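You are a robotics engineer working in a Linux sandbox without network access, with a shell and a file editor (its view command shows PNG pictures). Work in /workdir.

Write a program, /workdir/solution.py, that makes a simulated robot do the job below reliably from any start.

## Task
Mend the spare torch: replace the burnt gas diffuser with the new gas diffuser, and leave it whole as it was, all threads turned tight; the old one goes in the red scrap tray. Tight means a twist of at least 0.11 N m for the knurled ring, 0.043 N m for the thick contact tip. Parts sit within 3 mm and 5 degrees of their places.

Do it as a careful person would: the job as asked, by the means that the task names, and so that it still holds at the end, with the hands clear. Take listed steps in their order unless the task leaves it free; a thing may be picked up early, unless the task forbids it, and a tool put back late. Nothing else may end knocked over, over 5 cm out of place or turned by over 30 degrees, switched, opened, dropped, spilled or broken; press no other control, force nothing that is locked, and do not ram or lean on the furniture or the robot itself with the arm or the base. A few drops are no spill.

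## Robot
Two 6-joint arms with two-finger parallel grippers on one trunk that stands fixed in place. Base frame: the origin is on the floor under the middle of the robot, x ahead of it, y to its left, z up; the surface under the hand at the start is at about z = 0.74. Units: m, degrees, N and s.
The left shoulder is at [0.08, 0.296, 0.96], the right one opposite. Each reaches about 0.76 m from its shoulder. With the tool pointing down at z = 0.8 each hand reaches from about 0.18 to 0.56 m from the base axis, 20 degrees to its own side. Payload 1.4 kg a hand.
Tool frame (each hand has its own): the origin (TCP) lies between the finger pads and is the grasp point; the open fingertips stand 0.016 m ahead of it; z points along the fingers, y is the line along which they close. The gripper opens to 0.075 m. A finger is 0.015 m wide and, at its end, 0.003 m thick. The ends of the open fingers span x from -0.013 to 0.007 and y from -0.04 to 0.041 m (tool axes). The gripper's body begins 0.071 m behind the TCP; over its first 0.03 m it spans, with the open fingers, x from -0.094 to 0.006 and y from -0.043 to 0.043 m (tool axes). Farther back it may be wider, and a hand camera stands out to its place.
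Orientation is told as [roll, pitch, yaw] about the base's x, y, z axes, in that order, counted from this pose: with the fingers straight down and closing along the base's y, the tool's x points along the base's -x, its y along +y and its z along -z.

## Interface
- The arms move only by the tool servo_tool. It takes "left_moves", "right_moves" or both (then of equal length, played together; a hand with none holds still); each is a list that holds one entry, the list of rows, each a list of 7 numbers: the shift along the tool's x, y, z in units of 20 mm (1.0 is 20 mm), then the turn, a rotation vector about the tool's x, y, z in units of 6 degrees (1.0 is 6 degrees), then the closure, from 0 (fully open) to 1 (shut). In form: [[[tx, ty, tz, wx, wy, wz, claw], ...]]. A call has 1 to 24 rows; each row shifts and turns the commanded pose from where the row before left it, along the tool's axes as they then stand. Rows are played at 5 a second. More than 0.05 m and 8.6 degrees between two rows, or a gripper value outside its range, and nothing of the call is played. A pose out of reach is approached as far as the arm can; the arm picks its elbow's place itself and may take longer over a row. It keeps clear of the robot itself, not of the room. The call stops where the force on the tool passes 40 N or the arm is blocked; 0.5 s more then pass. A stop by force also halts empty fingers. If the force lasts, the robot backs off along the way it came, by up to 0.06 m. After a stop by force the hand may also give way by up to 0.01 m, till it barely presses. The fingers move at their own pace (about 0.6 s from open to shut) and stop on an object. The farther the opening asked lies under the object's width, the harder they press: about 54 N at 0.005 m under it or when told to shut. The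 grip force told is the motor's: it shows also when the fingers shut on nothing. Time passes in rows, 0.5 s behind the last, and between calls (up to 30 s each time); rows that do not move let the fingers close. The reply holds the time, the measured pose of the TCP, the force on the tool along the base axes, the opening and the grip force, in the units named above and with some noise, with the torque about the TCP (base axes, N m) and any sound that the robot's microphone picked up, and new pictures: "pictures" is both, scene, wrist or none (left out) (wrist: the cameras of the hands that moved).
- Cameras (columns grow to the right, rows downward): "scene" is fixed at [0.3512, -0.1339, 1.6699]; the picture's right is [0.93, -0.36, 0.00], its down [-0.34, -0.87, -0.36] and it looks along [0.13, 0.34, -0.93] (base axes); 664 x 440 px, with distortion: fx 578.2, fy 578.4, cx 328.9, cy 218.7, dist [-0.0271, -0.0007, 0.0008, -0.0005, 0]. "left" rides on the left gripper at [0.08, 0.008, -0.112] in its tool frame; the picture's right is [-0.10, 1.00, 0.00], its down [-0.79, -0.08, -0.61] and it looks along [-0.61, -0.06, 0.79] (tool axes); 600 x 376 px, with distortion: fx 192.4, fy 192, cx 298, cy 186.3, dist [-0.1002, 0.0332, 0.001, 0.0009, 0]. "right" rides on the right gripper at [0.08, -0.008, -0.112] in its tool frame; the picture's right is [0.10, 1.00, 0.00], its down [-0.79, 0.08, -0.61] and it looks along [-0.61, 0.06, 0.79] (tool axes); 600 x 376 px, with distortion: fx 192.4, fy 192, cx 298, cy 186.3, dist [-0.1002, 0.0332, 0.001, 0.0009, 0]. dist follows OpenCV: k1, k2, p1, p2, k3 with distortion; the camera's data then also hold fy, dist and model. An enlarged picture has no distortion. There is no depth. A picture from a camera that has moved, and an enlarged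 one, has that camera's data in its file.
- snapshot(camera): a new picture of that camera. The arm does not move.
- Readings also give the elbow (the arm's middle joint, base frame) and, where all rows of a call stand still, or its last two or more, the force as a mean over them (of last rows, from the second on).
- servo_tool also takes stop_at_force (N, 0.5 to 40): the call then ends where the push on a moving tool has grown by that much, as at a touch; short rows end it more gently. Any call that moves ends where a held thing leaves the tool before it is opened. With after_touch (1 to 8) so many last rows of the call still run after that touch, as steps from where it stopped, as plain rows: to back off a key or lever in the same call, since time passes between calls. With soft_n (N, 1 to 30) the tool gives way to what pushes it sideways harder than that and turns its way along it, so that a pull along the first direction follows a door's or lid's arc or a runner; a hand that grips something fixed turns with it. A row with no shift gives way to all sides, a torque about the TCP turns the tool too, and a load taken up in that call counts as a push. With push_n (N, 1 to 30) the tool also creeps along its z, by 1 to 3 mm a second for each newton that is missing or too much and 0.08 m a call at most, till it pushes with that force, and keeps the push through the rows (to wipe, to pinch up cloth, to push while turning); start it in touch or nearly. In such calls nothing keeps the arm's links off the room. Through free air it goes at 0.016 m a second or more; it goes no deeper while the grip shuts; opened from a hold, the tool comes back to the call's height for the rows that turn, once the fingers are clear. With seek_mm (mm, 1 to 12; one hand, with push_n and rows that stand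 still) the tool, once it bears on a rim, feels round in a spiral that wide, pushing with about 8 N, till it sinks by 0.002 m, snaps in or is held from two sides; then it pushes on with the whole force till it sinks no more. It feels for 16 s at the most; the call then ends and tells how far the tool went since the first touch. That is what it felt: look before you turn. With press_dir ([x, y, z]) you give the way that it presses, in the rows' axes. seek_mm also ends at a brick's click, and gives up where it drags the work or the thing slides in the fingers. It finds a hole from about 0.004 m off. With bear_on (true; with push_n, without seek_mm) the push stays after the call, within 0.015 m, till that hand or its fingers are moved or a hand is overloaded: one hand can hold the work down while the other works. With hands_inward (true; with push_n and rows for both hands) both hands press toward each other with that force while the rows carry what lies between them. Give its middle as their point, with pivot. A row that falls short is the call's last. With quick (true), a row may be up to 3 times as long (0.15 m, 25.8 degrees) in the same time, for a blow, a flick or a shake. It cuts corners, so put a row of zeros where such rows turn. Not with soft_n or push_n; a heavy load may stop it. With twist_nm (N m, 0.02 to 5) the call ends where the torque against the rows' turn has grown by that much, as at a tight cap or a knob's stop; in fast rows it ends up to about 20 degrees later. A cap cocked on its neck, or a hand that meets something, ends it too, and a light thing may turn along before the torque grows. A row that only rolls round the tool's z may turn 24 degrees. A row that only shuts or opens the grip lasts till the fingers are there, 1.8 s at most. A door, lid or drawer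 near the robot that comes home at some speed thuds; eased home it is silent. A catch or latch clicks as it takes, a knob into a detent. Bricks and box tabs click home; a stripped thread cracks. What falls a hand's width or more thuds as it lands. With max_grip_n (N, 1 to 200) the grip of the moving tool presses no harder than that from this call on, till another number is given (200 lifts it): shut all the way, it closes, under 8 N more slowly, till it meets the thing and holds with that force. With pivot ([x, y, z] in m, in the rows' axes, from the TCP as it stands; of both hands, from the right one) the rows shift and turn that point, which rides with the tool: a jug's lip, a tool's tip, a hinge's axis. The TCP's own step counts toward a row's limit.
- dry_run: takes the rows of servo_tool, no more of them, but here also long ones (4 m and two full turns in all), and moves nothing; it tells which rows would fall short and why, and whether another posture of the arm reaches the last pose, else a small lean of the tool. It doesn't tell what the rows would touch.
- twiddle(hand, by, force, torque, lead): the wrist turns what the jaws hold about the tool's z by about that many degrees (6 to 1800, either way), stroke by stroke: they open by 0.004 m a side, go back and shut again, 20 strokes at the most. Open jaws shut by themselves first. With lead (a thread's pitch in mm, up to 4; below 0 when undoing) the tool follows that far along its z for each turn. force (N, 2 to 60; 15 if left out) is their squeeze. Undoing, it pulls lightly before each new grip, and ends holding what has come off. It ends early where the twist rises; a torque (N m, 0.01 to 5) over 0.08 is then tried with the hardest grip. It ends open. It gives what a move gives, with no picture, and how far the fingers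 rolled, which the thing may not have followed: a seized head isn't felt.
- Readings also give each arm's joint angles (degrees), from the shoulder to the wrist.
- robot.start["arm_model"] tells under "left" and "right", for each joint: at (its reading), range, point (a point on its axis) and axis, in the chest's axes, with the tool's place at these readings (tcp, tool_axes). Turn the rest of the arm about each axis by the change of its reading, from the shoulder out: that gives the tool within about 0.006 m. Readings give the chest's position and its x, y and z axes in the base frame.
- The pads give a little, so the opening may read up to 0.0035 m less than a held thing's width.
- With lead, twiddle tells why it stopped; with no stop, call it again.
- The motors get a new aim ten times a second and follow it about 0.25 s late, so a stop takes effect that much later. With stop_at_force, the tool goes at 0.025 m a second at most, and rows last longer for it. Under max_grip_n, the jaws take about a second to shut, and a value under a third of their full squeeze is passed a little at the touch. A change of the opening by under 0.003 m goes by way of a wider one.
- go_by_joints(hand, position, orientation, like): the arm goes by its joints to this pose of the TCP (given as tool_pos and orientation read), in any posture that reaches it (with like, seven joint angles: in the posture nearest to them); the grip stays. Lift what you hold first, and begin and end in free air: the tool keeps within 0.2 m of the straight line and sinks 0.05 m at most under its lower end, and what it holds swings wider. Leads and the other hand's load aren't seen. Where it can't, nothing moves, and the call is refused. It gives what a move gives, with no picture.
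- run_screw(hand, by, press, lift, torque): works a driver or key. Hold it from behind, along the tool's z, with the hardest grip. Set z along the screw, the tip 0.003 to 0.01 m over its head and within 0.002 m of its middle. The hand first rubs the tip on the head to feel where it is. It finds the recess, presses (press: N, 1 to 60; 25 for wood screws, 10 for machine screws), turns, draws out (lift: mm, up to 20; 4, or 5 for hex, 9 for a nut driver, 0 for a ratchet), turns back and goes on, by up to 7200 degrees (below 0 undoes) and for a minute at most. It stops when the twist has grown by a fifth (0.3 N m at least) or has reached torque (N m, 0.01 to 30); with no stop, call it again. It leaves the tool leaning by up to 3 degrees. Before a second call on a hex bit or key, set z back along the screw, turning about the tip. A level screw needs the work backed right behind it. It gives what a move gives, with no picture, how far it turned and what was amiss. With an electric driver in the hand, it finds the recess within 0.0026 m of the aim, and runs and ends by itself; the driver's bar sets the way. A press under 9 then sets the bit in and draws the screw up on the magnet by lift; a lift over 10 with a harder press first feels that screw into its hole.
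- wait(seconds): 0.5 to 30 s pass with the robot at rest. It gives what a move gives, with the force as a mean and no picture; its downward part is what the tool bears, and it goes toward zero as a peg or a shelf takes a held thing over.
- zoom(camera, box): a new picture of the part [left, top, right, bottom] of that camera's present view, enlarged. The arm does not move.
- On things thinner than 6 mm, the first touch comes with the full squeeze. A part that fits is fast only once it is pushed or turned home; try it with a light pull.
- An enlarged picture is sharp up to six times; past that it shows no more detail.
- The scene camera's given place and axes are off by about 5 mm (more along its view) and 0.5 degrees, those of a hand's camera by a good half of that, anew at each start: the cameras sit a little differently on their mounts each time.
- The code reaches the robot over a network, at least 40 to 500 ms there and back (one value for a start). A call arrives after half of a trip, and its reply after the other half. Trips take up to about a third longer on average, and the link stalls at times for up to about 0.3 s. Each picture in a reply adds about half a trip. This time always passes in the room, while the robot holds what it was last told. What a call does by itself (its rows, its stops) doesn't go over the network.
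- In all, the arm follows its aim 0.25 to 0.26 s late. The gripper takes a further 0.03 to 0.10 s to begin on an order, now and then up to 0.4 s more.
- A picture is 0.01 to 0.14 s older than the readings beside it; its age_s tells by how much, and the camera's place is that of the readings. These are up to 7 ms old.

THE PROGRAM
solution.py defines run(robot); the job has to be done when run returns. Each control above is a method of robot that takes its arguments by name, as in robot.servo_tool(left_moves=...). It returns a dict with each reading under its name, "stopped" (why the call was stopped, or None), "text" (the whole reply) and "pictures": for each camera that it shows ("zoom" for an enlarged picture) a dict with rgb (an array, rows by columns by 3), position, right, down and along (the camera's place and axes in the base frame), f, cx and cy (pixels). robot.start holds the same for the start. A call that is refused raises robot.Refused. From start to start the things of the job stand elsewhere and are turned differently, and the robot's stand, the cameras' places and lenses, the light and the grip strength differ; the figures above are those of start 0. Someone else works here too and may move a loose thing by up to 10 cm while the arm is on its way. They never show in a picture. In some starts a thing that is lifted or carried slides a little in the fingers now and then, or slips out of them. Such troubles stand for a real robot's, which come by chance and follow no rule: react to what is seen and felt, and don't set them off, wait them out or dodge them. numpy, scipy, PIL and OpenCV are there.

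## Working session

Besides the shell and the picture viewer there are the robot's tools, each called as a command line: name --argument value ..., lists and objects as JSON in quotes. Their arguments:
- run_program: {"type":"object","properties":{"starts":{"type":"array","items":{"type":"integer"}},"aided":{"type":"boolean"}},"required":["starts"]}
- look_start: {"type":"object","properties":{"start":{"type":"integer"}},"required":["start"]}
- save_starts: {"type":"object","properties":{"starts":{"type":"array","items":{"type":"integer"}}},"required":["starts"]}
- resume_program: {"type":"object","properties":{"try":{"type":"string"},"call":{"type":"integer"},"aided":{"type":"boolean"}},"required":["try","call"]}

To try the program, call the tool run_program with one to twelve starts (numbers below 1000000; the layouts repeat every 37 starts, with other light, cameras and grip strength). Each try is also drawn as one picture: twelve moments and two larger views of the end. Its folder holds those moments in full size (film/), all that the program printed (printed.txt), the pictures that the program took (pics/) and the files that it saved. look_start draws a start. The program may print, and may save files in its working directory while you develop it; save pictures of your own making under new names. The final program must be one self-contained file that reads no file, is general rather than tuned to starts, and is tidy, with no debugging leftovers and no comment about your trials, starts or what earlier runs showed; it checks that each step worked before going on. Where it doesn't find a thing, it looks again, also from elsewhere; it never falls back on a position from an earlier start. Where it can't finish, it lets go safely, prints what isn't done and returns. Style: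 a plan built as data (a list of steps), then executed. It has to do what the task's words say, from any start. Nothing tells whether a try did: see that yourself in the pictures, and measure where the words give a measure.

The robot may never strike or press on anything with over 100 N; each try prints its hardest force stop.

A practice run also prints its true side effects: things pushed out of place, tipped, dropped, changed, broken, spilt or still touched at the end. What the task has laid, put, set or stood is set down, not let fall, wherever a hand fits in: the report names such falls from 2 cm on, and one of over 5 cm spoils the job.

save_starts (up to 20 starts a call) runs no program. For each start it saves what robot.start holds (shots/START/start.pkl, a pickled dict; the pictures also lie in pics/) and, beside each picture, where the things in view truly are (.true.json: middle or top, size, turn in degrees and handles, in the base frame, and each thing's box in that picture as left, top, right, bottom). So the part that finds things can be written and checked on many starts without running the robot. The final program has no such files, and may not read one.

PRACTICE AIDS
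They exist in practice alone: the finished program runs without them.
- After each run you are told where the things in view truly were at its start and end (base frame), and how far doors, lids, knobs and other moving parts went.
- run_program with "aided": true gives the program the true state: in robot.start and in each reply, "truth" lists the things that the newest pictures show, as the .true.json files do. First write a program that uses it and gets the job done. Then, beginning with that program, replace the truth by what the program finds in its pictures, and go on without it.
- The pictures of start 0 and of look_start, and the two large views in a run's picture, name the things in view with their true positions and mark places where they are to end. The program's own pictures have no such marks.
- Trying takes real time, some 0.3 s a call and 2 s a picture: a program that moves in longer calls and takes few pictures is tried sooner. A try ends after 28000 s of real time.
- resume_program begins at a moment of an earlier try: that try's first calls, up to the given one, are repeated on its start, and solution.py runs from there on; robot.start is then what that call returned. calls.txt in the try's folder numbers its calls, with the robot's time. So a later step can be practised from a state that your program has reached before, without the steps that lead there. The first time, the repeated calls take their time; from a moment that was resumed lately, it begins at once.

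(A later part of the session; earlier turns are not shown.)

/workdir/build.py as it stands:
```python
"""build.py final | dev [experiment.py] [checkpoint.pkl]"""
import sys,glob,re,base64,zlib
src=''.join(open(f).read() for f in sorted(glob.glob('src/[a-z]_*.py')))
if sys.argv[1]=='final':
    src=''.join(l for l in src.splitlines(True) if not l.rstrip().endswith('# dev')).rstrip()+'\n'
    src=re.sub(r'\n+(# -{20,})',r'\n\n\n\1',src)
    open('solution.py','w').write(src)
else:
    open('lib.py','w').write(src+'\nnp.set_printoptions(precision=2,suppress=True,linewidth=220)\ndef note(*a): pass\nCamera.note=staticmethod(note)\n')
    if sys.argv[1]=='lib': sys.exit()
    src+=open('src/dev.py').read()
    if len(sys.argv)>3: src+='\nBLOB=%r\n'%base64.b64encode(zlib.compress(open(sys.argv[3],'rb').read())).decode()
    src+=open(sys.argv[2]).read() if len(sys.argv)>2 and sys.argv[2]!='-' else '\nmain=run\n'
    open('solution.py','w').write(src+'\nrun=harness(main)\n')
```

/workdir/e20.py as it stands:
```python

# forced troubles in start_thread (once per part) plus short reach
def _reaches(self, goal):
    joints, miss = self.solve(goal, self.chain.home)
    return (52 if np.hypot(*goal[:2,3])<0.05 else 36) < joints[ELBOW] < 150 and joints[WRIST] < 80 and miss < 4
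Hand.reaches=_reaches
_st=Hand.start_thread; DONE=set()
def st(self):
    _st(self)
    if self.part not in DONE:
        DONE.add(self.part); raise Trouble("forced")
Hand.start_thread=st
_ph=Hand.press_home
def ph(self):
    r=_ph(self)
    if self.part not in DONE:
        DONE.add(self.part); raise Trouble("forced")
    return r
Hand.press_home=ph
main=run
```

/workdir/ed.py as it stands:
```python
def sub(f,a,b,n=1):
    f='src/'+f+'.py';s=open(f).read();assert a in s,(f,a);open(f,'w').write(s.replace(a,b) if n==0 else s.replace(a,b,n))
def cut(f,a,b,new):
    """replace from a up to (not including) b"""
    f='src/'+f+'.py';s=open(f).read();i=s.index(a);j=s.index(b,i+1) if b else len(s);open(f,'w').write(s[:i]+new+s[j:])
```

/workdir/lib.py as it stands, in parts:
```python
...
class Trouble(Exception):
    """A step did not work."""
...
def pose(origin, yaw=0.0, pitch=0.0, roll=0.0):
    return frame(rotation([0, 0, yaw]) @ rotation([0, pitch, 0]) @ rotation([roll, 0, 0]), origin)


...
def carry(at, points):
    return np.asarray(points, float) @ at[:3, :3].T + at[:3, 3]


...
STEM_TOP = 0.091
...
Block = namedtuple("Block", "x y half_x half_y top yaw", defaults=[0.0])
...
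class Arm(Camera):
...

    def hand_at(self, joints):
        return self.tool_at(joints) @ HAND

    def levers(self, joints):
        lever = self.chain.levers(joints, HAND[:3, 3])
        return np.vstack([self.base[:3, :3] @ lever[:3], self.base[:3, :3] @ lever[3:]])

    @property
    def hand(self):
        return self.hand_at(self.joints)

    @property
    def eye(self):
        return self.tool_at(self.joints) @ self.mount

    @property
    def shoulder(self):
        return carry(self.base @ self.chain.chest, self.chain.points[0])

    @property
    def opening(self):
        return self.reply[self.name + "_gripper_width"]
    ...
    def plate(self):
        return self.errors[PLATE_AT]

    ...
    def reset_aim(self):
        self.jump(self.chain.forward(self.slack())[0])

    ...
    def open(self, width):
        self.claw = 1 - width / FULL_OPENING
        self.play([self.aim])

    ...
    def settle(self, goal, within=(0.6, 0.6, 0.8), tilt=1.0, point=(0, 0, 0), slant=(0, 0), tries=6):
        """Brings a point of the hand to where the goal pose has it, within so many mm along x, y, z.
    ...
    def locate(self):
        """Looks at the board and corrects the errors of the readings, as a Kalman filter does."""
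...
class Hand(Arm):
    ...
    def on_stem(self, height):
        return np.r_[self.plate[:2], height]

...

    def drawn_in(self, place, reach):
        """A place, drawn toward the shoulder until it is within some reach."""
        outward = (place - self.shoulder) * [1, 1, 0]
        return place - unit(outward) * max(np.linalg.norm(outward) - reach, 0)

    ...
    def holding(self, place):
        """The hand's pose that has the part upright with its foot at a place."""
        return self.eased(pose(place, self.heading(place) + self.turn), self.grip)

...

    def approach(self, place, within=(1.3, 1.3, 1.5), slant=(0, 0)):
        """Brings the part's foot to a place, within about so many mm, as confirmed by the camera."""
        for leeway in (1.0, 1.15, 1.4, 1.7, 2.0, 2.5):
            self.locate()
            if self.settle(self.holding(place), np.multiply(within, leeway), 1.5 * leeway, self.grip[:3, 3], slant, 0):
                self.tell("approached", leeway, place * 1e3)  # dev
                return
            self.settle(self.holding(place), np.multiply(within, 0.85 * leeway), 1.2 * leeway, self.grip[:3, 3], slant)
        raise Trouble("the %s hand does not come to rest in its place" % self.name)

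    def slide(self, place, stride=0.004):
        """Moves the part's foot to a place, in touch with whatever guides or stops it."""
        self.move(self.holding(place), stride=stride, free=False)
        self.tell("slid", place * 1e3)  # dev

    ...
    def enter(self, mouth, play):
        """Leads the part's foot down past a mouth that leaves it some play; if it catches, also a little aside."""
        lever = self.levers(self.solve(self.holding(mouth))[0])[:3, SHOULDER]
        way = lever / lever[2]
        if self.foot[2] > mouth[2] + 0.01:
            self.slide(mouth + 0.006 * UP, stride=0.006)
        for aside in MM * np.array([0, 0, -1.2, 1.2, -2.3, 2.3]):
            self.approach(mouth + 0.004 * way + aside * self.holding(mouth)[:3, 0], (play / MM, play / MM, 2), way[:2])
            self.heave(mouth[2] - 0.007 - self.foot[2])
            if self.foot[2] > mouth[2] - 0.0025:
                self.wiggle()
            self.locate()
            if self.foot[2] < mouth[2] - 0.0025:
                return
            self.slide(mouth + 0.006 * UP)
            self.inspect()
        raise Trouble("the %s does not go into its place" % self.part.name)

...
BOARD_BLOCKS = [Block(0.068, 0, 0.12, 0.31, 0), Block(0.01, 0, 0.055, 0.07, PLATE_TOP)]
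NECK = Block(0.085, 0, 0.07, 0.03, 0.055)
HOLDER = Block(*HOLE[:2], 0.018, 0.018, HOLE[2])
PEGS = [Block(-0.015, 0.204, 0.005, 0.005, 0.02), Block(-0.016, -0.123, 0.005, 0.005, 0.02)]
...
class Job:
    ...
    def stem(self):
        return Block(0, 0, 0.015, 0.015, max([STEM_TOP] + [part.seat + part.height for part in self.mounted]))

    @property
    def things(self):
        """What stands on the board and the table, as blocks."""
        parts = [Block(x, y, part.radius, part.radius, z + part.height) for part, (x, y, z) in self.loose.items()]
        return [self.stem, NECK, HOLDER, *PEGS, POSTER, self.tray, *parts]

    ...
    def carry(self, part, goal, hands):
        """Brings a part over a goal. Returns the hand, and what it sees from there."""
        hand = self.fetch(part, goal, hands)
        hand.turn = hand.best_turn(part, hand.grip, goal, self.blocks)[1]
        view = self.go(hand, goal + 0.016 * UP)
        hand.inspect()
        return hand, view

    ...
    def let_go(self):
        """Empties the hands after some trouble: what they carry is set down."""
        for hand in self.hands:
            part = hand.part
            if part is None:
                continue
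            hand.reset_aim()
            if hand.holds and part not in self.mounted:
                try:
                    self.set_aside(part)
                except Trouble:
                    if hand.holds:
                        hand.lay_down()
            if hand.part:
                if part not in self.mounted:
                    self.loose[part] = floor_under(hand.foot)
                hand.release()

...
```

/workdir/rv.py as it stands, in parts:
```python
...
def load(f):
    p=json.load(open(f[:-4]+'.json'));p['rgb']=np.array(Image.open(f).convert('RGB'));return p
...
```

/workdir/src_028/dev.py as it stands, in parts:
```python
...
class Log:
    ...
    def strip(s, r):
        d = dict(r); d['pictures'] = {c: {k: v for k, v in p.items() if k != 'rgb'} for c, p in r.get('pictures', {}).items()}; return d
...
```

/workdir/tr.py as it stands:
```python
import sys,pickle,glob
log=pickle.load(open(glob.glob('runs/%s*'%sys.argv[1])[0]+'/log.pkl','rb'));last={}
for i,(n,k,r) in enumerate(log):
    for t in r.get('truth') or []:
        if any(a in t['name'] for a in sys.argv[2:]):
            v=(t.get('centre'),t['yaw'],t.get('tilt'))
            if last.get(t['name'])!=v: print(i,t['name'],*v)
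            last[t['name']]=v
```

```bash
cd /workdir && awk '{n=substr($1,2)+0} n>=669 && n<=684' runs/031_start52/dbg.txt | cut -c1-170; python3 tr.py 031_start52 nozzle 2>/dev/null | awk '$1>665 && $1<690'; grep -n "TROUBLE" runs/031_start38/dbg.txt | cut -c1-30;  awk '/STEP 12 /{f=1} f' runs/031_start38/dbg.txt | grep -v "settle\|locate" | sed 's/TROUBLE.*Trouble:/TROUBLE/' | cut -c1-170 | awk '{print} /come to rest/{exit}' | tail -8
```

```text
#669 p170 977s locate [116 62] [-0.02 0.1 0.01 -0.01 0.02 0.04 -0.01 -0.01 0.01] [-30.76 3.46 -0.38]
#670 p170 980s settle [4.84 -1.36 -1.01 -0.37 -1.19 -0.05] [0. -0.5 1.26 -2.08 0. 0.23] [-0.02 -0.85 -0.22 0.5 0.01 -0.14]
#671 p170 983s settle [1.52 -0.72 -4.18 -0.01 0.3 -0.08] [0. 0. 1.75 -2.02 -0.09 0. ] [0.01 -0.43 -0.86 1.08 0.1 0.02]
#672 p170 986s settle [1.16 -0.52 -3.69 0.07 0.65 -0.08] [0. 1.17 -0.31 0. -0.07 0. ] [-0.02 -1.15 0.1 0.21 0.27 -0.06]
#673 p170 988s settle [0.91 -1.44 -3.92 -0.09 0.64 -0.08] [0. 1.27 -0.31 0. -0.32 0. ] [0.03 -1.04 -0.07 0.43 0.31 0.02]
#674 p170 991s settle [1.2 -1.16 -3.72 -0.12 0.42 -0.08] [0. 1.29 -0.37 0. 0. 0.85] [-0.02 -1.14 0.15 0.17 0.08 -0.33]
#675 p170 994s settle [0.97 -1.02 -3.52 -0.08 0.33 -0.22] [0.11 1.24 -0.33 0. 0. 0. ] [-0.27 -1.05 0.04 0.32 -0. 0.05]
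#676 p171 994s locate [119 62] [0.04 -0.34 0.03 -0.06 -0.03 -0.11 0. 0.13 0.05] [-30.77 3.45 -0.38]
#677 p171 996s settle [0.87 -1.43 -3.74 -0.06 0.23 -0.29] [0. 1.04 0. -0.3 -0.48 -0.66] [0.06 -0.97 -0.06 0.29 0.21 -0.15]
#678 p171 999s settle [0.66 -0.62 -3.49 -0.06 0.22 0.02] [0. 0. 1.67 -1.81 0. 0.47] [0. -0.44 -0.89 1.02 -0.04 -0.38]
#679 p171 1000s settle [0.58 -0.34 -3.29 0.05 0.49 -0. ] [0. 0.96 0. 0. 0. 0. ] [0.06 -0.87 -0.18 0.18 0.09 -0.07]
#680 p171 1002s settle [0.56 -0.29 -3.22 -0.03 0.43 0.03] [0. 0.97 0. 0. 0. 0. ] [0. -0.96 -0. -0.02 0.01 0.01]
#681 p171 1004s settle [0.47 -0.26 -3.08 -0.03 0.42 0.02] [0. 0.97 0. 0. 0. 0. ] [0.01 -0.94 -0.05 0.03 -0. 0.01]
#682 p171 1005s settle [0.41 -0.15 -2.97 -0.03 0.4 0.03] [0. 0.97 0. 0. 0. 0. ] [0.01 -0.96 -0.04 0.04 -0. 0. ]
#683 p172 1005s locate [118 63] [0.04 0.16 0.08 -0.01 -0.02 0.13 -0. -0.1 -0.05] [-30.77 3.58 -0.32]
#684 p172 1008s settle [0.28 -0.49 -3.06 -0.03 0.41 -0.01] [0. 1.03 0. -0.16 -0.14 0. ] [0.01 -0.98 -0.13 0.23 0.11 0.11]
667 copper nozzle [0.471, 0.204, 0.873] -90.0 2
670 copper nozzle [0.474, 0.203, 0.878] -90.0 0
671 copper nozzle [0.474, 0.203, 0.878] -90.0 1
673 copper nozzle [0.474, 0.203, 0.878] -90.0 0
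677 copper nozzle [0.475, 0.203, 0.878] -90.0 0
685 copper nozzle [0.474, 0.203, 0.879] -90.0 1
689 copper nozzle [0.475, 0.203, 0.879] -90.0 1
240:#313 p95 569s TROUBLE Trac
389:#488 p129 852s TROUBLE Tra
607:#730 p183 1255s TROUBLE io
710:#847 p222 1528s TROUBLE mo
#786 p209 1399s heaved -11.1 -16.5 [-43.7 16.1 138.9 -27. -5.9 -0. ] foot [-45.21 16.79 108.7 ] [-1.4 0.7 -0.7] 0 28.2 33.3
#788 p210 1402s slid [-41.17 14.36 93. ] [-43.8 14.6 118.6 -27.1 -8.1 -0.1] foot [-44.3 14.7 88.33] [3.6 -1.4 -1.2] -0.01 28.2 33.3
#794 p212 1413s approached 1.15 [-40.32 13.9 91. ] [-39.3 13.7 122.1 -27. -7.9 0.3] foot [-39.87 14.05 91.89] [-2. 1.2 -2.4] -0.04 28.1 32.8
#795 p212 1416s heaved -11.9 -13.9 [-42.6 14.8 108.2 -27.1 -5.8 0.4] foot [-44.17 15.65 78.01] [-0.8 0.2 -0.3] -0.02 28.1 33
#802 p215 1428s approached 1.15 [-40.29 13.73 79. ] [-40.3 13.3 110.2 -26.7 -8.9 0.3] foot [-40.34 13.43 79.97] [1.7 -0.7 -2.3] -0.02 28.1 33
#803 p215 1431s heaved -12 -13.1 [-43. 14.5 97.1 -26.8 -7.1 0.4] foot [-43.93 15.06 66.87] [-0.9 1. -0.5] -0.01 28.1 32.6
#805 p216 1433s slid [-41.36 14.18 59. ] [-41.5 14. 89.2 -26.8 -8.2 -0.1] foot [-41.99 14.07 58.96] [1.5 -1.2 -0.4] 0.05 28.1 32.9
#847 p222 1528s TROUBLE the left hand does not come to rest in its place
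```

```bash
cd /workdir && awk '{n=substr($1,2)+0} n>=806 && n<=822' runs/031_start38/dbg.txt | cut -c1-170; python3 tr.py 031_start38 nozzle 2>/dev/null | awk '$1>802 && $1<822'; python3 - <<'E'
import glob,re,collections
c=collections.Counter();n=collections.defaultdict(list)
for f in glob.glob('/workdir/runs/02[5-7]_*/dbg.txt'):
    t=open(f).read()
    if 'STEP 12' not in t: continue
    t=t.split('STEP 12')[1].split('STEP 13')[0];k=0;z=None
    for l in t.split('\n'):
        if ' settle ' in l: k+=1
        if ' approached ' in l and 'TROUBLE' not in l:
            z=round(float(re.findall(r'\[([^\]]*)\]',l)[0].split()[2]));n[z].append(k);k=0
        if ' wiggled ' in l: c[z]+=1
print(c);print({z:(len(v),sorted(v)[-8:]) for z,v in n.items()})
E
```

```text
#806 p217 1433s locate [88 32] [-0.28 -0.19 0.06 -0.02 0.04 -0.15 -0.03 0.14 0.02] [-41.36 14.18 -8.91]
#807 p217 1436s settle [5. -0.41 -1.16 -0.03 -0.26 -0.04] [0. 0.36 0. -0.6 0.32 0. ] [0.04 0.34 0.04 0.25 0.07 0.01]
#808 p217 1439s settle [2.27 -1.13 1.43 -0.42 -0.38 -0.06] [0. -0.36 0. -0.29 0. 0. ] [0.14 0.6 -0.04 0.33 -0.03 0.01]
#809 p217 1441s settle [3.07 0.25 2.16 -0.48 -0.53 -0.02] [0. -0.58 0. -0.28 0.29 0. ] [-0.02 0.32 0. 0.39 -0.07 0.01]
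#810 p217 1444s settle [2.88 -1.19 1.22 -0.54 -0.35 -0.05] [0. 0. -0.4 0. 0. -0.18] [-0.02 0.05 -0.04 0.55 -0.04 0.03]
#811 p217 1446s settle [3.07 -1.49 0.48 -0.57 -0.43 -0.01] [0. 0. -0.43 0. 0. 0. ] [0.02 -0.03 0.35 0.41 -0.03 0.04]
#812 p217 1449s settle [4.97 -2.1 0.29 -0.62 -0.6 -0.01] [0. 0. 0. -0.81 0. -0.33] [0.02 0.01 0. 0.31 0.01 0.16]
#813 p218 1449s locate [86 32] [0.14 0.06 -0. 0.02 -0.04 0.1 -0.03 -0.03 -0.01] [-41.39 14.32 -8.88]
#814 p218 1452s settle [1.63 -1.11 0.18 -0.55 -0.28 0.01] [0. 0. 0. -0.28 0. 0.17] [-0.02 0.01 -0.04 0.32 -0.07 0.25]
#815 p218 1455s settle [1.86 -0.34 0.12 -0.4 -0.33 -0.12] [0. 0. 0. -0.27 0. -0.39] [0. -0.01 -0. 0.28 0.01 0.22]
#816 p218 1457s settle [1.72 -0.55 0.08 -0.42 -0.3 -0.06] [0. 0. 0. -0.28 0. -0.22] [-0.01 -0.01 -0.01 0.28 0.01 0.26]
#817 p218 1460s settle [1.58 -0.62 0.04 -0.4 -0.28 -0.08] [0. 0. 0. -0.27 0. 0. ] [0.08 -0. 0. 0.28 0.03 0.05]
#818 p218 1462s settle [1.81 -0.1 0.04 -0.39 -0.27 -0.07] [0. 0. 0. -0.28 0.16 0. ] [-0. -0.01 -0. 0.29 -0.16 -0.1 ]
#819 p218 1465s settle [1.72 -0.2 0.01 -0.39 -0.25 -0.04] [0. 0. 0. -0.28 0. -0.49] [-0.01 -0.01 -0. 0.29 -0.02 0.23]
#820 p219 1465s locate [86 32] [-0.05 0.06 0. 0.03 0.01 0. -0.04 0.02 -0.03] [-41.42 14.29 -8.9 ]
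#821 p219 1468s settle [1.73 -0.56 -0. -0.44 -0.24 0.04] [0. 0. 0. -0.31 0. -0.22] [0.05 0.02 -0.03 0.36 -0. 0.24]
#822 p219 1471s settle [1.97 -0.2 0.01 -0.42 -0.25 0.05] [0. 0. 0. -0.33 0.17 0. ] [-0.04 -0. -0.01 0.33 -0.24 -0.03]
803 copper nozzle [0.409, 0.114, 0.86] -94.0 1
805 copper nozzle [0.41, 0.113, 0.852] -94.0 1
807 copper nozzle [0.411, 0.114, 0.847] -94.0 0
808 copper nozzle [0.41, 0.114, 0.846] -94.0 0
809 copper nozzle [0.411, 0.114, 0.847] -94.0 0
810 copper nozzle [0.411, 0.114, 0.849] -94.0 0
811 copper nozzle [0.41, 0.114, 0.849] -94.0 1
812 copper nozzle [0.411, 0.114, 0.85] -95.0 0
814 copper nozzle [0.411, 0.113, 0.85] -94.0 0
819 copper nozzle [0.411, 0.113, 0.85] -95.0 1
Counter({79: 3, 57: 2})
{-10: (37, [3, 3, 3, 3, 4, 4, 5, 38]), 125: (36, [2, 2, 2, 3, 3, 4, 4, 6]), 91: (36, [3, 4, 4, 4, 4, 4, 5, 5]), 79: (35, [4, 5, 5, 5, 6, 6, 6, 9]), 57: (35, [7, 7, 8, 8, 8, 10, 12, 13])}
```

```bash
cd /workdir && python3 - <<'E'
from ed import *
cut('e_hand','    def approach','    def slide','''    def nears(self, place, within, slant=(0, 0), leeways=(1.0, 1.15, 1.4, 1.7, 2.0, 2.5)):
        """Brings the part's foot to a place, and tells whether the camera finds it within about so many mm."""
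        for leeway in leeways:
            self.locate()
            if self.settle(self.holding(place), np.multiply(within, leeway), 1.5 * leeway, self.grip[:3, 3], slant, 0):
                self.tell("approached", leeway, place * 1e3)  # dev
                return True
            self.settle(self.holding(place), np.multiply(within, 0.85 * leeway), 1.2 * leeway, self.grip[:3, 3], slant)
        return False

    def approach(self, place, within=(1.3, 1.3, 1.5)):
        if not self.nears(place, within):
            raise Trouble("the %s hand does not come to rest in its place" % self.name)

''')
sub('e_hand','self.approach(mouth + 0.004 * way','self.nears(mouth + 0.004 * way')
sub('e_hand',', slant=(0, 0), leeways=(1.0, 1.15, 1.4, 1.7, 2.0, 2.5)):',', slant=(0, 0)):')
sub('e_hand','for leeway in leeways:','for leeway in (1.0, 1.15, 1.4, 1.7, 2.0, 2.5):')
sub('e_hand','''    def drawn_in(''','''    @property
    def in_thread(self):
        """Whether the part in the hand has entered the stem's thread."""
        x, y, z = self.foot - self.on_stem(STEM_TOP)
        return self.part.turns > 0 and np.hypot(x, y) < 0.007 and z < -0.0015

    def drawn_in(''')
sub('f_job','''            hand.reset_aim()
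            if hand.holds and part not in self.mounted:''','''            hand.reset_aim()
            if hand.holds and part not in self.mounted and not hand.in_thread:''')
sub('f_job','what they carry is set down."""','what they carry is set down, and what is in its thread stays."""')
sub('f_job','NECK = Block(0.085, 0, 0.07, 0.03, 0.055)\n','')
sub('f_job','''        return Block(0, 0, 0.015, 0.015, max([STEM_TOP] + [part.seat + part.height for part in self.mounted]))
''','''        top = max([STEM_TOP] + [part.seat + part.height for part in self.mounted])
        return Block(*self.main.plate[:2], 0.015, 0.015, top)

    @property
    def neck(self):
        x, y, yaw = self.main.plate
        return Block(*carry(pose([x, y, 0], yaw), (0.085, 0, 0))[:2], 0.07, 0.03, 0.055, yaw)
''')
sub('f_job','self.stem, NECK','self.stem, self.neck',0)
E
grep -n NECK src/*.py; python3 build.py dev e20.py
```

```text
(no output)
```

run_program --starts '[76,113,38,52]' --aided true

```text
start 76: the program ran to its end; ended at 1731 s after 941 calls; force stops 0; side effects: none; picture: runs/032_start76/film.png
truly, at the start (base frame, m): new gas diffuser middle [0.566, -0.071, 0.761], turned -139.0 degrees; thick contact tip middle [0.502, 0.05, 0.852], turned -90.0 degrees; copper nozzle middle [0.502, 0.05, 0.831], turned -90.0 degrees; scrap top [0.51, -0.185, 0.754], turned -90.0 degrees; spare torch neck middle [0.555, 0.05, 0.795], turned -90.0 degrees; red scrap tray middle [0.51, -0.185, 0.762], turned -90.0 degrees; torch parts board middle [0.57, 0.05, 0.751], turned -90.0 degrees
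truly, at the end (base frame, m): new gas diffuser middle [0.499, 0.051, 0.814], turned -143.0 degrees; knurled ring middle [0.499, 0.051, 0.831], turned -97.0 degrees; thick contact tip middle [0.499, 0.051, 0.856], turned -103.0 degrees; copper nozzle middle [0.39, 0.308, 0.783], turned -54.0 degrees; burnt gas diffuser middle [0.507, -0.184, 0.765], turned -139.0 degrees; scrap top [0.509, -0.185, 0.754], turned -90.0 degrees
Could not stand the contact tip in its holder yet: a move ended early (stopped in row 23 (left hand): the held thing left the tool; the commanded pose is now the measured one).
Could not stand the contact tip in its holder yet: a move ended early (stopped in row 3 (left hand): the held thing left the tool; the commanded pose is now the measured one).
Could not start the knurled ring on its thread yet: forced.
Could not start the contact tip in its thread yet: no hand can get at the contact tip.
Could not start the contact tip in its thread yet: no hand can get at the contact tip.
Could not start the contact tip in its thread yet: the contact tip has slid in the fingers.
Could not start the contact tip in its thread yet: a place is out of the left arm's reach.
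Could not start the contact tip in its thread yet: the contact tip is not in the fingers.
Could not start the contact tip in its thread yet: forced.
Not done: start the contact tip in its thread; tighten the contact tip; press the nozzle on; see that the burnt diffuser is still in the tray; take the hands clear.

start 113: the program ran to its end; ended at 1730 s after 1004 calls; force stops 0; side effects: none; picture: runs/032_start113/film.png
truly, at the start (base frame, m): new gas diffuser middle [0.566, -0.071, 0.761], turned -139.0 degrees; thick contact tip middle [0.502, 0.05, 0.852], turned -90.0 degrees; copper nozzle middle [0.502, 0.05, 0.831], turned -90.0 degrees; scrap top [0.51, -0.185, 0.754], turned -90.0 degrees; red scrap tray middle [0.51, -0.185, 0.762], turned -90.0 degrees; spare torch neck middle [0.555, 0.05, 0.795], turned -90.0 degrees; torch parts board middle [0.57, 0.05, 0.751], turned -90.0 degrees
truly, at the end (base frame, m): thick contact tip middle [0.499, 0.052, 0.852], turned -95.0 degrees; copper nozzle middle [0.5, 0.051, 0.832], turned -130.0 degrees; burnt gas diffuser middle [0.507, -0.184, 0.765], turned -137.0 degrees; scrap top [0.509, -0.184, 0.754], turned -90.0 degrees
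Could not unscrew the contact tip yet: the contact tip does not come off its thread.
Could not start the knurled ring on its thread yet: forced.
Could not start the contact tip in its thread yet: forced.
Could not press the nozzle on yet: the nozzle has slid in the fingers.
Could not press the nozzle on yet: forced.
The torch is mended.

start 38: the program ran to its end; ended at 1306 s after 767 calls; force stops 0; side effects: none; picture: runs/032_start38/film.png
truly, at the start (base frame, m): new gas diffuser middle [0.379, 0.052, 0.751], turned 153.0 degrees; thick contact tip middle [0.452, 0.1, 0.852], turned -90.0 degrees; copper nozzle middle [0.452, 0.1, 0.831], turned -90.0 degrees; scrap top [0.46, -0.135, 0.754], turned -90.0 degrees; spare torch neck middle [0.505, 0.1, 0.795], turned -90.0 degrees; red scrap tray middle [0.46, -0.135, 0.762], turned -90.0 degrees; torch parts board middle [0.52, 0.1, 0.751], turned -90.0 degrees
truly, at the end (base frame, m): new gas diffuser middle [0.451, 0.1, 0.814], turned 121.0 degrees; thick contact tip middle [0.451, 0.101, 0.852], turned -36.0 degrees; copper nozzle middle [0.451, 0.1, 0.832], turned -91.0 degrees; burnt gas diffuser middle [0.459, -0.139, 0.765], turned -112.0 degrees; scrap top [0.46, -0.135, 0.754], turned -90.0 degrees
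Could not start the knurled ring on its thread yet: forced.
Could not start the contact tip in its thread yet: forced.
Could not press the nozzle on yet: forced.
The torch is mended.

start 52: the program ran to its end; ended at 1100 s after 753 calls; force stops 0; side effects: none; picture: runs/032_start52/film.png
truly, at the start (base frame, m): new gas diffuser middle [0.418, 0.226, 0.751], turned -128.0 degrees; thick contact tip middle [0.502, 0.2, 0.852], turned -90.0 degrees; copper nozzle middle [0.502, 0.2, 0.831], turned -90.0 degrees; scrap top [0.51, -0.035, 0.754], turned -90.0 degrees; red scrap tray middle [0.51, -0.035, 0.762], turned -90.0 degrees; spare torch neck middle [0.555, 0.2, 0.795], turned -90.0 degrees; torch parts board middle [0.57, 0.2, 0.751], turned -90.0 degrees
truly, at the end (base frame, m): new gas diffuser middle [0.502, 0.2, 0.814], turned -129.0 degrees; thick contact tip middle [0.502, 0.2, 0.852], turned -33.0 degrees; copper nozzle middle [0.502, 0.2, 0.831], turned -90.0 degrees; burnt gas diffuser middle [0.509, -0.038, 0.765], turned -114.0 degrees; scrap top [0.51, -0.035, 0.754], turned -90.0 degrees
Could not start the knurled ring on its thread yet: forced.
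Could not start the contact tip in its thread yet: forced.
Could not press the nozzle on yet: forced.
The torch is mended.
```

```bash
cd /workdir && (awk '/STEP 3 /{f=1} /STEP 4 /{f=0} f' runs/032_start76/dbg.txt; awk '/STEP 10 /{f=1} f' runs/032_start76/dbg.txt) | grep -v "settle\|locate\|tray\|plate\|CHECK\|slid \[\|wiggled" | sed 's/TROUBLE.*Trouble:/TROUBLE/' | cut -c1-160 | head -90; python3 tr.py 032_start76 "contact tip" 2>/dev/null | awk '$1>140 && $1<215' | head -40
```

```text
#148 p40 282s STEP 3 stand the contact tip in its holder
#150 p40 289s !! servo_tool stopped in row 23 (left hand): the held thing left the tool; the commanded pose is now the measured one ['stopped in row 23 (left ha
#151 p40 290s TROUBLE a move ended early (stopped in row 23 (left hand): the held thing left the tool; the commanded pose is now the measured one)
#159 p42 300s make_out scene contact tip [-15.46 136.09 4. ] [-16.95 138.48 23. ] [-0. -0. 1.] 0.23
#160 p43 300s make_out scene contact tip [-21. 174. 0.] [-19.59 166.3 6.16] [0.13 0.99 -0.1 ] 0.717
#160 p43 300s straddle left 3.16 [0. -0. 0.] -85.2 True
#167 p45 315s make_out left contact tip [-19.59 166.3 0. ] [-18.78 168.75 8.48] [0.16 0.99 0.03] 0.605
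#167 p45 315s straddle left 5.14 [0. -0. 0.] -86.9 True
#191 p47 364s regripped [22.6 -2. -11.8 0.7 -59.6 -2.3] [-194.5 266.2 -5.2 -58.4 -30.4 0.4] foot [-182.73 243.48 -4. ] [-0.8 1.1 2.1] 0.01 9.8 31.4
#192 p47 366s !! servo_tool stopped in row 3 (left hand): the held thing left the tool; the commanded pose is now the measured one ['stopped in row 3 (left hand
#193 p47 366s TROUBLE a move ended early (stopped in row 3 (left hand): the held thing left the tool; the commanded pose is now the measured one)
#201 p49 377s make_out scene contact tip [-180.78 243.49 -10. ] [-180.78 243.49 9. ] [0. 0. 1.] 0
#202 p50 377s make_out scene contact tip [-10.5 -3. 11.8] [-1.5 -10.56 30.8 ] [0. 0. 1.] 0.509
#203 p51 377s make_out scene contact tip [-9. -7.5 11.8] [0.91 -15.77 30.8 ] [-0. -0. 1.] 0.583
#616 p152 1095s STEP 10 start the contact tip in its thread
#616 p152 1095s fetch left contact tip -10.2 [0. 8. 0.]
#616 p152 1095s fetch left contact tip -10.2 [0. 8. 0.]
#616 p152 1095s fetch right contact tip -11.1 [0. 18. 0.]
#616 p152 1095s TROUBLE no hand can get at the contact tip
#621 p154 1104s on_stem scene contact tip [-3.93 3.71 86.35] 0.38 0.184
#622 p155 1104s make_out scene contact tip [0.91 -15.77 11.8 ] [5.63 -16.62 30.8 ] [-0. 0. 1.] 0.565
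#622 p155 1104s fetch left contact tip -9.8 [0. 14. 0.]
#622 p155 1104s fetch left contact tip -9.8 [0. 14. 0.]
#622 p155 1104s fetch right contact tip -14.3 [0. 14. 0.]
#622 p155 1104s TROUBLE no hand can get at the contact tip
#624 p157 1104s on_stem scene contact tip [-3.92 3.67 86.35] 0.389 0.187
#625 p158 1104s make_out scene contact tip [5.63 -16.62 11.8 ] [3.73 -12.33 30.8 ] [0. -0. 1.] 0.574
#626 p159 1104s make_out scene contact tip [6. -232.5 0. ] [4.66 -232.47 19. ] [-0. -0. 1.] 0.396
#627 p160 1104s make_out scene contact tip [10.5 -243. 0. ] [4.35 -232.9 19. ] [-0. 0. 1.] 0.387
#628 p161 1104s make_out scene contact tip [64.5 -126. 0. ] [44.48 -149.06 16.52] [0.01 1. -0. ] 0.00382
#629 p162 1104s make_out scene contact tip [63. -60. 11.8] [52.97 -52.79 30.8 ] [-0. 0. 1.] 0.208
#630 p163 1104s make_out scene contact tip [60. -117. 0.] [59.27 -91.7 4.49] [0.16 0.99 -0.01] 0.00294
#631 p164 1104s make_out scene contact tip [9. -6. 11.8] [3.93 -12.22 30.8 ] [-0. -0. 1.] 0.602
#632 p165 1104s make_out scene contact tip [60. -52.5 11.8] [49.45 -52.51 30.8 ] [0. 0. 1.] 0.264
#637 p167 1139s on_stem right contact tip [-2.98 3.47 88.15] 0.0776 0.0177
#638 p168 1139s make_out right contact tip [5.63 -16.62 11.8 ] [14.43 -22.44 30.8 ] [0. -0. 1.] 0.241
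#639 p169 1139s make_out right contact tip [-97.5 376.5 -10. ] [-104.07 398.16 6.09] [0.14 0.99 -0.02] 0.398
#640 p170 1139s make_out right contact tip [-93. 429. -10.] [-101.93 421.33 -4.5 ] [-0.14 -0.99 0.06] 0.382
#641 p171 1139s make_out right contact tip [-100.5 345. -10. ] [-89.01 357.36 -4.32] [-0.06 -1. -0.07] 0.259
#642 p172 1139s make_out right contact tip [-160.5 231. -10. ] [-160.72 236.26 -3.1 ] [-0.05 1. 0.02] 0.819
#642 p172 1139s straddle left 5.86 [0. -30. 0.] -82.8 True
#650 p174 1164s make_out left contact tip [-160.72 236.26 -10. ] [-161.3 236.18 -1.32] [-0.05 1. -0.03] 0.727
#650 p174 1164s straddle left 5.88 [0. -30. 0.] -82.4 True
#674 p176 1217s regripped [22.8 -2. -11.6 1. -59.6 1.1] [-193.8 254.7 -5.5 68.4 -30.4 0.6] foot [-182.58 277.74 -4. ] [0.5 -0.6 0. ] -0.01 11 25.8
#680 p178 1230s inspect contact tip [22.8 -2. -11.6 1. -59.6 1.1] [24.8 0.1 -11.6 -0.1 -58.9 0.1] 0.566 [32.4 -0.6 -18.2 0.4 -61.2 -0.4] 0.702
#680 p178 1230s TROUBLE the contact tip has slid in the fingers
#699 p180 1268s make_out scene contact tip [-17.37 134.86 4. ] [-17.52 138.89 23. ] [-0. -0. 1.] 0.2
#700 p181 1268s make_out scene contact tip [-79.5 138. -10. ] [-77.19 136.24 5.89] [-1. 0.06 0.02] 0.727
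#700 p181 1268s straddle left 11 [0. 12. 0.] 15.2 True
#706 p183 1284s make_out left contact tip [-77.19 136.24 -10. ] [-77.23 134.75 -2.47] [-1. 0.05 -0.02] 0.852
#706 p183 1284s straddle left 11 [0. 12. 0.] 15.8 True
#729 p185 1330s regripped [23.7 0.2 -11. -0.3 -60. -0.4] [-197. 266. -6.4 -58.3 -30. -0.2] foot [-183.07 243.96 -4. ] [0.2 0.4 -0.2] 0 11 25.4
#731 p185 1335s TROUBLE a place is out of the left arm's reach
#752 p187 1372s make_out scene contact tip [-182.27 243.73 -10. ] [-182.27 243.73 9. ] [0. 0. 1.] 0
#753 p188 1372s make_out scene contact tip [6. -232.5 0. ] [4.65 -232.47 19. ] [-0. -0. 1.] 0.415
#754 p189 1372s make_out scene contact tip [9. -243. 0.] [4.14 -232.96 19. ] [-0. 0. 1.] 0.368
#755 p190 1372s make_out scene contact tip [64.5 -126. 0. ] [48. -149.89 16.86] [-0.5 -0.86 0.01] 0.0037
#756 p191 1372s make_out scene contact tip [63. -60. 11.8] [52.63 -52.65 30.8 ] [-0. 0. 1.] 0.208
#757 p192 1372s make_out scene contact tip [60. -117. 0.] [59.3 -95.48 6.11] [-0.33 0.94 -0. ] 0.00184
#758 p193 1372s make_out scene contact tip [-12. -3. 11.8] [-2.14 -10.48 30.8 ] [-0. -0. 1.] 0.556
#759 p194 1372s make_out scene contact tip [7.5 1.5 11.8] [7.78 -7.92 30.8 ] [0. 0. 1.] 0.537
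#760 p195 1372s make_out scene contact tip [58.5 -52.5 11.8] [49.45 -52.61 30.8 ] [0. 0. 1.] 0.255
#765 p197 1405s make_out left contact tip [-182.27 243.73 -10. ] [-192.01 259.39 -2.54] [-0.53 0.85 -0. ] 0.78
#765 p197 1405s straddle left 7.39 [0. 12. 0.] -58.2 True
#770 p199 1416s make_out left contact tip [-192.01 259.39 -10. ] [-191.49 259.87 -3.65] [-0.53 0.85 -0. ] 0.827
#770 p199 1416s straddle left 7.39 [0. 12. 0.] -58.3 True
#795 p201 1467s regripped [23.3 1.1 -11. 0.2 -59.7 0.9] [-192.3 253.4 -6.3 68.6 -30.3 0.1] foot [-184.03 277.74 -4. ] [-0.5 0.2 -0.2] -0.01 11.5 26.3
#801 p203 1479s inspect contact tip [23.3 1.1 -11. 0.2 -59.7 0.9] [24.3 0.2 -11. -1.1 -59.4 1.2] 0.528 [24.7 -0.6 -8.2 0. -63.3 -0. ] 0.577
#810 p205 1498s approached 1.15 [-15.5 135.74 16. ] [-15.3 132.4 43.7 73.2 59.5 -0.6] foot [-14.55 135.17 17.23] [-1.9 -0.5 0.9] 0.01 11.3 32.1
#811 p205 1500s heaved -12.2 -6.02 [-18. 131.7 37.7 74.8 60.3 1. ] foot [-17.69 134.24 11.18] [-2.2 0. 2.3] 0.03 11.3 32.4
#815 p207 1508s inspect contact tip [24.3 0.2 -11. -1.1 -59.4 1.2] [24.3 0.2 -11. -0.6 -59.5 0.7] 0.547 [29.5 -0.5 -15.5 0.1 -62.4 -0.1] 0.654
#827 p210 1532s approached 1.4 [-15.5 135.74 16. ] [-16.7 136.2 49.1 67.2 61.8 -7.2] foot [-14.3 135.62 15.79] [-0.6 -0.3 0.9] 0.01 11.3 32
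#828 p210 1535s heaved -10.8 -9.92 [-20. 135.8 39.1 69.6 62.6 -4.5] foot [-18.5 135.1 5.83] [-4.6 -1.4 1.3] 0 11.3 31.7
#835 p213 1542s spot left contact tip [-16.71 135.54 4. ] [-17.35 136.23 4. -0.01 0.01] 0.698
#840 p215 1549s make_out scene contact tip [-17.35 136.23 4. ] [-18.17 135.73 23. ] [-0. -0. 1.] 0.75
#840 p215 1549s fetch left contact tip 9.17 [0. 11. 0.]
#846 p217 1562s spot left contact tip [-18.17 135.73 4. ] [-17.84 134.88 4.01 -0.01 -0.01] 0.696
#853 p219 1576s approached 1.15 [-17.84 134.88 4.01] [-18.5 135.3 16.7 54.1 -10.8 0.1] foot [-18.57 135.3 3.75] [1.3 -0.4 -0.3] 0.04 30.4 0
#856 p220 1580s grasped [-18.1 135.3 16.8 54.1 -10.8 0.1] foot [-17.84 134.88 4.01] [0.2 -0.3 -0. ] 0.03 11.4 24.6
#859 p222 1582s inspect contact tip [-2.6 -0.5 -12.6 -0. 10.8 -0.1] [-2.6 -0.1 -12.6 -0. 12.8 -0.1] 0.655 [-3.1 0. -11.7 -0. 11.9 -0.1] 0.647
#864 p224 1592s inspect contact tip [-2.6 -0.1 -12.6 -0. 12.8 -0.1] [-3. -0. -12.5 -0. 13.6 -0.1] 0.655 [-3.5 0. -11.8 -0. 12.7 -0.1] 0.638
#873 p226 1610s approached 1.15 [-1.48 0.09 95. ] [-1.7 0.3 107.9 -30.8 -13. 0.2] foot [-1.8 0.34 94.96] [-2.5 1.4 0.1] 0.03 11.3 31.9
#874 p226 1613s heaved -11 -7.67 [-1.5 0.9 100.2 -30.7 -12.5 0.1] foot [-1.65 1.03 87.29] [-0.8 0.5 1.4] 0 11.3 31.8
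#877 p227 1619s spun -100 -0.867 [-0.3 0.8 100.6 -130.3 4.5 13.1] foot [4.36 2.04 88.63] [-1.3 1.6 1.7] -0.03 14 32.6
#878 p227 1621s heaved 8 -0.0485 [-0.2 1.8 100.5 -130.2 4.5 13. ] foot [4.47 3.01 88.58] [1.8 -1.2 -6.9] -0.03 14 32.3
#878 p227 1621s TROUBLE the contact tip is not in the fingers
#886 p229 1630s on_stem scene contact tip [-3.12 1.4 86.88] 0.796 0.802
#893 p231 1641s on_stem left contact tip [-0.97 2.33 88.23] 0.824 0.974
#900 p233 1655s approached 1.15 [-1.79 1.62 86.72] [-2.3 2.8 100.9 -130.3 0.7 5.3] foot [-1.28 2.1 87.96] [-0.5 0.2 0.7] 0 30 0.1
#903 p234 1658s grasped [-0.9 1.7 101. -130.4 0.7 5.7] foot [-1.79 1.62 86.72] [-0.9 0.3 -0.4] 0 12.5 26.6
141 thick contact tip [0.5, 0.051, 0.857] -136.0 6
142 thick contact tip [0.5, 0.051, 0.857] 64.0 7
145 thick contact tip [0.503, 0.05, 0.875] 64.0 9
146 thick contact tip [0.498, 0.052, 0.876] 64.0 8
149 thick contact tip [0.498, 0.052, 0.877] 64.0 8
150 thick contact tip [0.483, 0.216, 0.76] -1.0 110
177 thick contact tip [0.485, 0.216, 0.76] 0.0 110
178 thick contact tip [0.484, 0.216, 0.868] 0.0 110
179 thick contact tip [0.484, 0.216, 0.871] 0.0 110
180 thick contact tip [0.312, 0.308, 0.763] 40.0 110
182 thick contact tip [0.312, 0.308, 0.752] 40.0 110
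183 thick contact tip [0.311, 0.308, 0.75] 40.0 110
186 thick contact tip [0.312, 0.305, 0.746] 31.0 90
191 thick contact tip [0.315, 0.306, 0.746] 30.0 90
192 thick contact tip [0.341, 0.287, 0.746] -177.0 90
```

```bash
cd /workdir && cat > tmp/steep.py <<'E'
import sys,glob,pickle,re,numpy as np
sys.path.insert(0,'/workdir')
V=lambda l:[np.array(x.split(),float) for x in re.findall(r'\[([^\]]*)\]',l)]
for d in sorted(glob.glob('runs/0[23]*')):
    try: L=open(d+'/dbg.txt').readlines()
    except: continue
    if not any('regripped' in l for l in L): continue
    log=pickle.load(open(d+'/log.pkl','rb'));on=False
    for l in L:
        if 'TROUBLE' in l:
            if on: print('   TROUBLE',l.split('Trouble:')[-1].strip()[:60])
            continue
        if 'STEP' in l: on=False
        if ' inspect contact' in l:
            v=V(l);on=v[0][4]<-40
            if on: print(d[5:],l.split()[0],'insp',v[0][[0,2,4]],v[1][[0,2,4]],v[2][[0,2,4]],re.findall(r'\] ([0-9.]+)',l))
        if on and (' approached ' in l or ' heaved ' in l):
            k=int(l.split()[0][1:]);t=[t for t in log[k][2].get('truth') or [] if 'contact tip' in t['name']]
            f=V(l.split('foot')[1])[0]
            if t and ' heaved ' in l: print('   ',l.split()[0],l.split()[3],f,'true foot z',round(t[0]['centre'][2]*1e3-769),t[0]['centre'][:2],t[0].get('tilt'))
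E
python3 tmp/steep.py | cut -c1-150 | tail -75
```

```text
    #472 heaved [-18.34 134.55  10.01] true foot z 10 [0.434, 0.234] 1
022_start38 #476 insp [ 17.4  -6.9 -58.9] [ 17.5  -6.9 -59.1] [ 20.   -9.  -60.2] ['0.702', '0.721']
    #480 heaved [-18.18 134.71   8.99] true foot z 9 [0.434, 0.235] 1
022_start39 #287 insp [ 16.8  -6.6 -59.9] [ 17.1  -6.6 -60.5] [ 18.4  -8.1 -59.8] ['0.721', '0.663']
    #293 heaved [-18.11 135.44  12.38] true foot z 12 [0.484, 0.185] 1
022_start39 #297 insp [ 17.1  -6.6 -60.5] [ 17.2  -6.6 -60.7] [ 18.4  -7.9 -59.9] ['0.644', '0.625']
    #302 heaved [-17.28 135.97  10.87] true foot z 11 [0.485, 0.185] 1
022_start39 #306 insp [ 17.2  -6.6 -60.7] [ 17.3  -6.6 -60.8] [ 20.6  -9.5 -62.1] ['0.644', '0.716']
    #310 heaved [-18.56 134.58  11.21] true foot z 15 [0.484, 0.185] 3
022_start39 #314 insp [ 20.6  -9.5 -62.1] [ 20.3  -9.5 -60.7] [ 19.6  -9.2 -60.1] ['0.635', '0.587']
    #321 heaved [-18.85 135.53   8.75] true foot z 13 [0.484, 0.185] 2
   TROUBLE the contact tip does not stand where it was put
024_start46 #271 insp [ 22.8 -10.8 -59.6] [ 23.4 -10.8 -60.4] [ 30.5 -17.1 -61.5] ['0.712', '0.74']
    #276 heaved [-18.41 134.17  10.67] true foot z 11 [0.434, 0.285] 2
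027_start76 #220 insp [ 24.  -10.7 -60. ] [ 25.  -10.7 -59.9] [ 29.9 -14.6 -61.9] ['0.679', '0.788']
    #225 heaved [-17.16 136.19  11.83] true foot z 16 [0.485, 0.185] 3
027_start76 #229 insp [ 29.9 -14.6 -61.9] [ 29.3 -14.6 -61.6] [ 29.3 -14.6 -61.6] ['0.673', '0.654']
    #233 heaved [-18.09 135.46  11.86] true foot z 16 [0.484, 0.185] 2
027_start76 #237 insp [ 29.3 -14.6 -61.6] [ 29.3 -14.6 -61.6] [ 29.7 -15.  -61.7] ['0.712', '0.644']
    #245 heaved [-17.2  136.34  11.84] true foot z 15 [0.484, 0.185] 2
027_start76 #249 insp [ 29.3 -14.6 -61.6] [ 29.4 -14.6 -61.6] [ 29.9 -15.1 -61.8] ['0.654', '0.692']
    #254 heaved [-16.75 134.81  11.53] true foot z 16 [0.485, 0.184] 2
027_start76 #258 insp [ 29.4 -14.6 -61.6] [ 29.5 -14.6 -61.9] [ 29.7 -14.8 -62. ] ['0.673', '0.663']
    #266 heaved [-19.06 137.55  11.31] true foot z 16 [0.483, 0.187] 2
027_start76 #270 insp [ 29.5 -14.6 -61.9] [ 29.5 -14.6 -61.8] [ 30.2 -15.2 -62.1] ['0.644', '0.663']
    #274 heaved [-16.57 135.11  11.82] true foot z 15 [0.485, 0.184] 2
027_start76 #278 insp [ 29.5 -14.6 -61.8] [ 29.5 -14.6 -61.9] [ 31.5 -12.2 -66.3] ['0.692', '0.569']
   TROUBLE the contact tip does not go into its place
027_start76 #284 insp [ 29.5 -14.6 -61.9] [ 29.5 -14.6 -61.8] [ 28.6 -13.8 -61.6] ['0.76', '0.779']
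    #291 heaved [-17.66 135.91  12.16] true foot z 16 [0.484, 0.185] 2
027_start76 #295 insp [ 29.5 -14.6 -61.8] [ 29.3 -14.6 -61.6] [ 39.3 -24.2 -51.3] ['0.721', '0.771']
    #301 heaved [-18.14 136.1   12.64] true foot z 16 [0.484, 0.185] 3
027_start76 #305 insp [ 29.3 -14.6 -61.6] [ 29.7 -14.6 -61.9] [ 27.8 -11.6 -63. ] ['0.798', '0.635']
    #310 heaved [-16.99 136.28  12.53] true foot z 17 [0.485, 0.186] 2
027_start76 #314 insp [ 29.7 -14.6 -61.9] [ 29.5 -14.6 -61.9] [ 39.9 -24.  -52.2] ['0.712', '0.745']
    #322 heaved [-16.94 133.67  11.44] true foot z 16 [0.485, 0.183] 2
027_start76 #326 insp [ 29.5 -14.6 -61.9] [ 29.5 -14.6 -61.6] [ 30.7 -14.9 -62.8] ['0.788', '0.731']
    #332 heaved [-19.18 138.97  12.34] true foot z 16 [0.483, 0.188] 2
027_start76 #336 insp [ 29.5 -14.6 -61.6] [ 29.6 -14.6 -62.1] [ 32.3 -12.3 -67.2] ['0.712', '0.559']
    #340 heaved [-15.91 134.71  12.4 ] true foot z 16 [0.485, 0.184] 2
027_start76 #344 insp [ 29.6 -14.6 -62.1] [ 29.6 -14.6 -61.9] [ 28.5 -13.7 -61.5] ['0.798', '0.788']
028_start76 #660 insp [ 23.4 -11.4 -60. ] [ 25.9 -11.4 -60.9] [ 26.8 -11.7 -61.8] ['0.644', '0.683']
    #663 heaved [-17.62 136.11  12.5 ] true foot z 12 [0.483, 0.186] 2
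028_start76 #667 insp [ 25.9 -11.4 -60.9] [ 26.1 -11.4 -60.6] [ 31.9 -17.7 -61.2] ['0.567', '0.721']
   TROUBLE the contact tip has slid in the fingers
028_start76 #722 insp [ 23.4 -11.5 -60.1] [ 25.9 -11.5 -60.2] [ 30.6 -16.6 -60.5] ['0.481', '0.779']
   TROUBLE the contact tip has slid in the fingers
028_start76 #728 insp [ 30.6 -16.6 -60.5] [ 31.6 -16.6 -61.9] [ 32.4 -17.9 -61.1] ['0.683', '0.721']
    #757 heaved [-16.49 134.28  10.84] true foot z 16 [0.485, 0.183] 3
028_start76 #761 insp [ 31.6 -16.6 -61.9] [ 31.6 -16.6 -60.8] [ 33.8 -18.3 -62.9] ['0.529', '0.74']
   TROUBLE a place is out of the left arm's reach
   TROUBLE a place is out of the left arm's reach
   TROUBLE a place is out of the left arm's reach
   TROUBLE a place is out of the left arm's reach
   TROUBLE a place is out of the left arm's reach
   TROUBLE a place is out of the left arm's reach
   TROUBLE a place is out of the left arm's reach
   TROUBLE a place is out of the left arm's reach
   TROUBLE a place is out of the left arm's reach
   TROUBLE a place is out of the left arm's reach
   TROUBLE a place is out of the left arm's reach
   TROUBLE a place is out of the left arm's reach
   TROUBLE a place is out of the left arm's reach
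   TROUBLE a place is out of the left arm's reach
031_start113 #290 insp [ 22.2  -9.6 -59.3] [ 22.3  -9.6 -59.5] [ 26.3 -10.4 -64.1] ['0.594', '0.663']
    #296 heaved [-18.36 135.18  10.11] true foot z 13 [0.482, 0.184] 6
031_start113 #300 insp [ 26.3 -10.4 -64.1] [ 23.4 -10.4 -60.6] [ 28.2  -8.2 -68.3] ['0.615', '0.52']
    #306 heaved [-18.28 135.16  10.59] true foot z 11 [0.483, 0.184] 3
032_start76 #680 insp [ 22.8 -11.6 -59.6] [ 24.8 -11.6 -58.9] [ 32.4 -18.2 -61.2] ['0.566', '0.702']
   TROUBLE the contact tip has slid in the fingers
   TROUBLE a place is out of the left arm's reach
032_start76 #801 insp [ 23.3 -11.  -59.7] [ 24.3 -11.  -59.4] [ 24.7  -8.2 -63.3] ['0.528', '0.577']
    #811 heaved [-17.69 134.24  11.18] true foot z 10 [0.484, 0.184] 1
032_start76 #815 insp [ 24.3 -11.  -59.4] [ 24.3 -11.  -59.5] [ 29.5 -15.5 -62.4] ['0.547', '0.654']
    #828 heaved [-18.5  135.1    5.83] true foot z 12 [0.482, 0.187] 3
```

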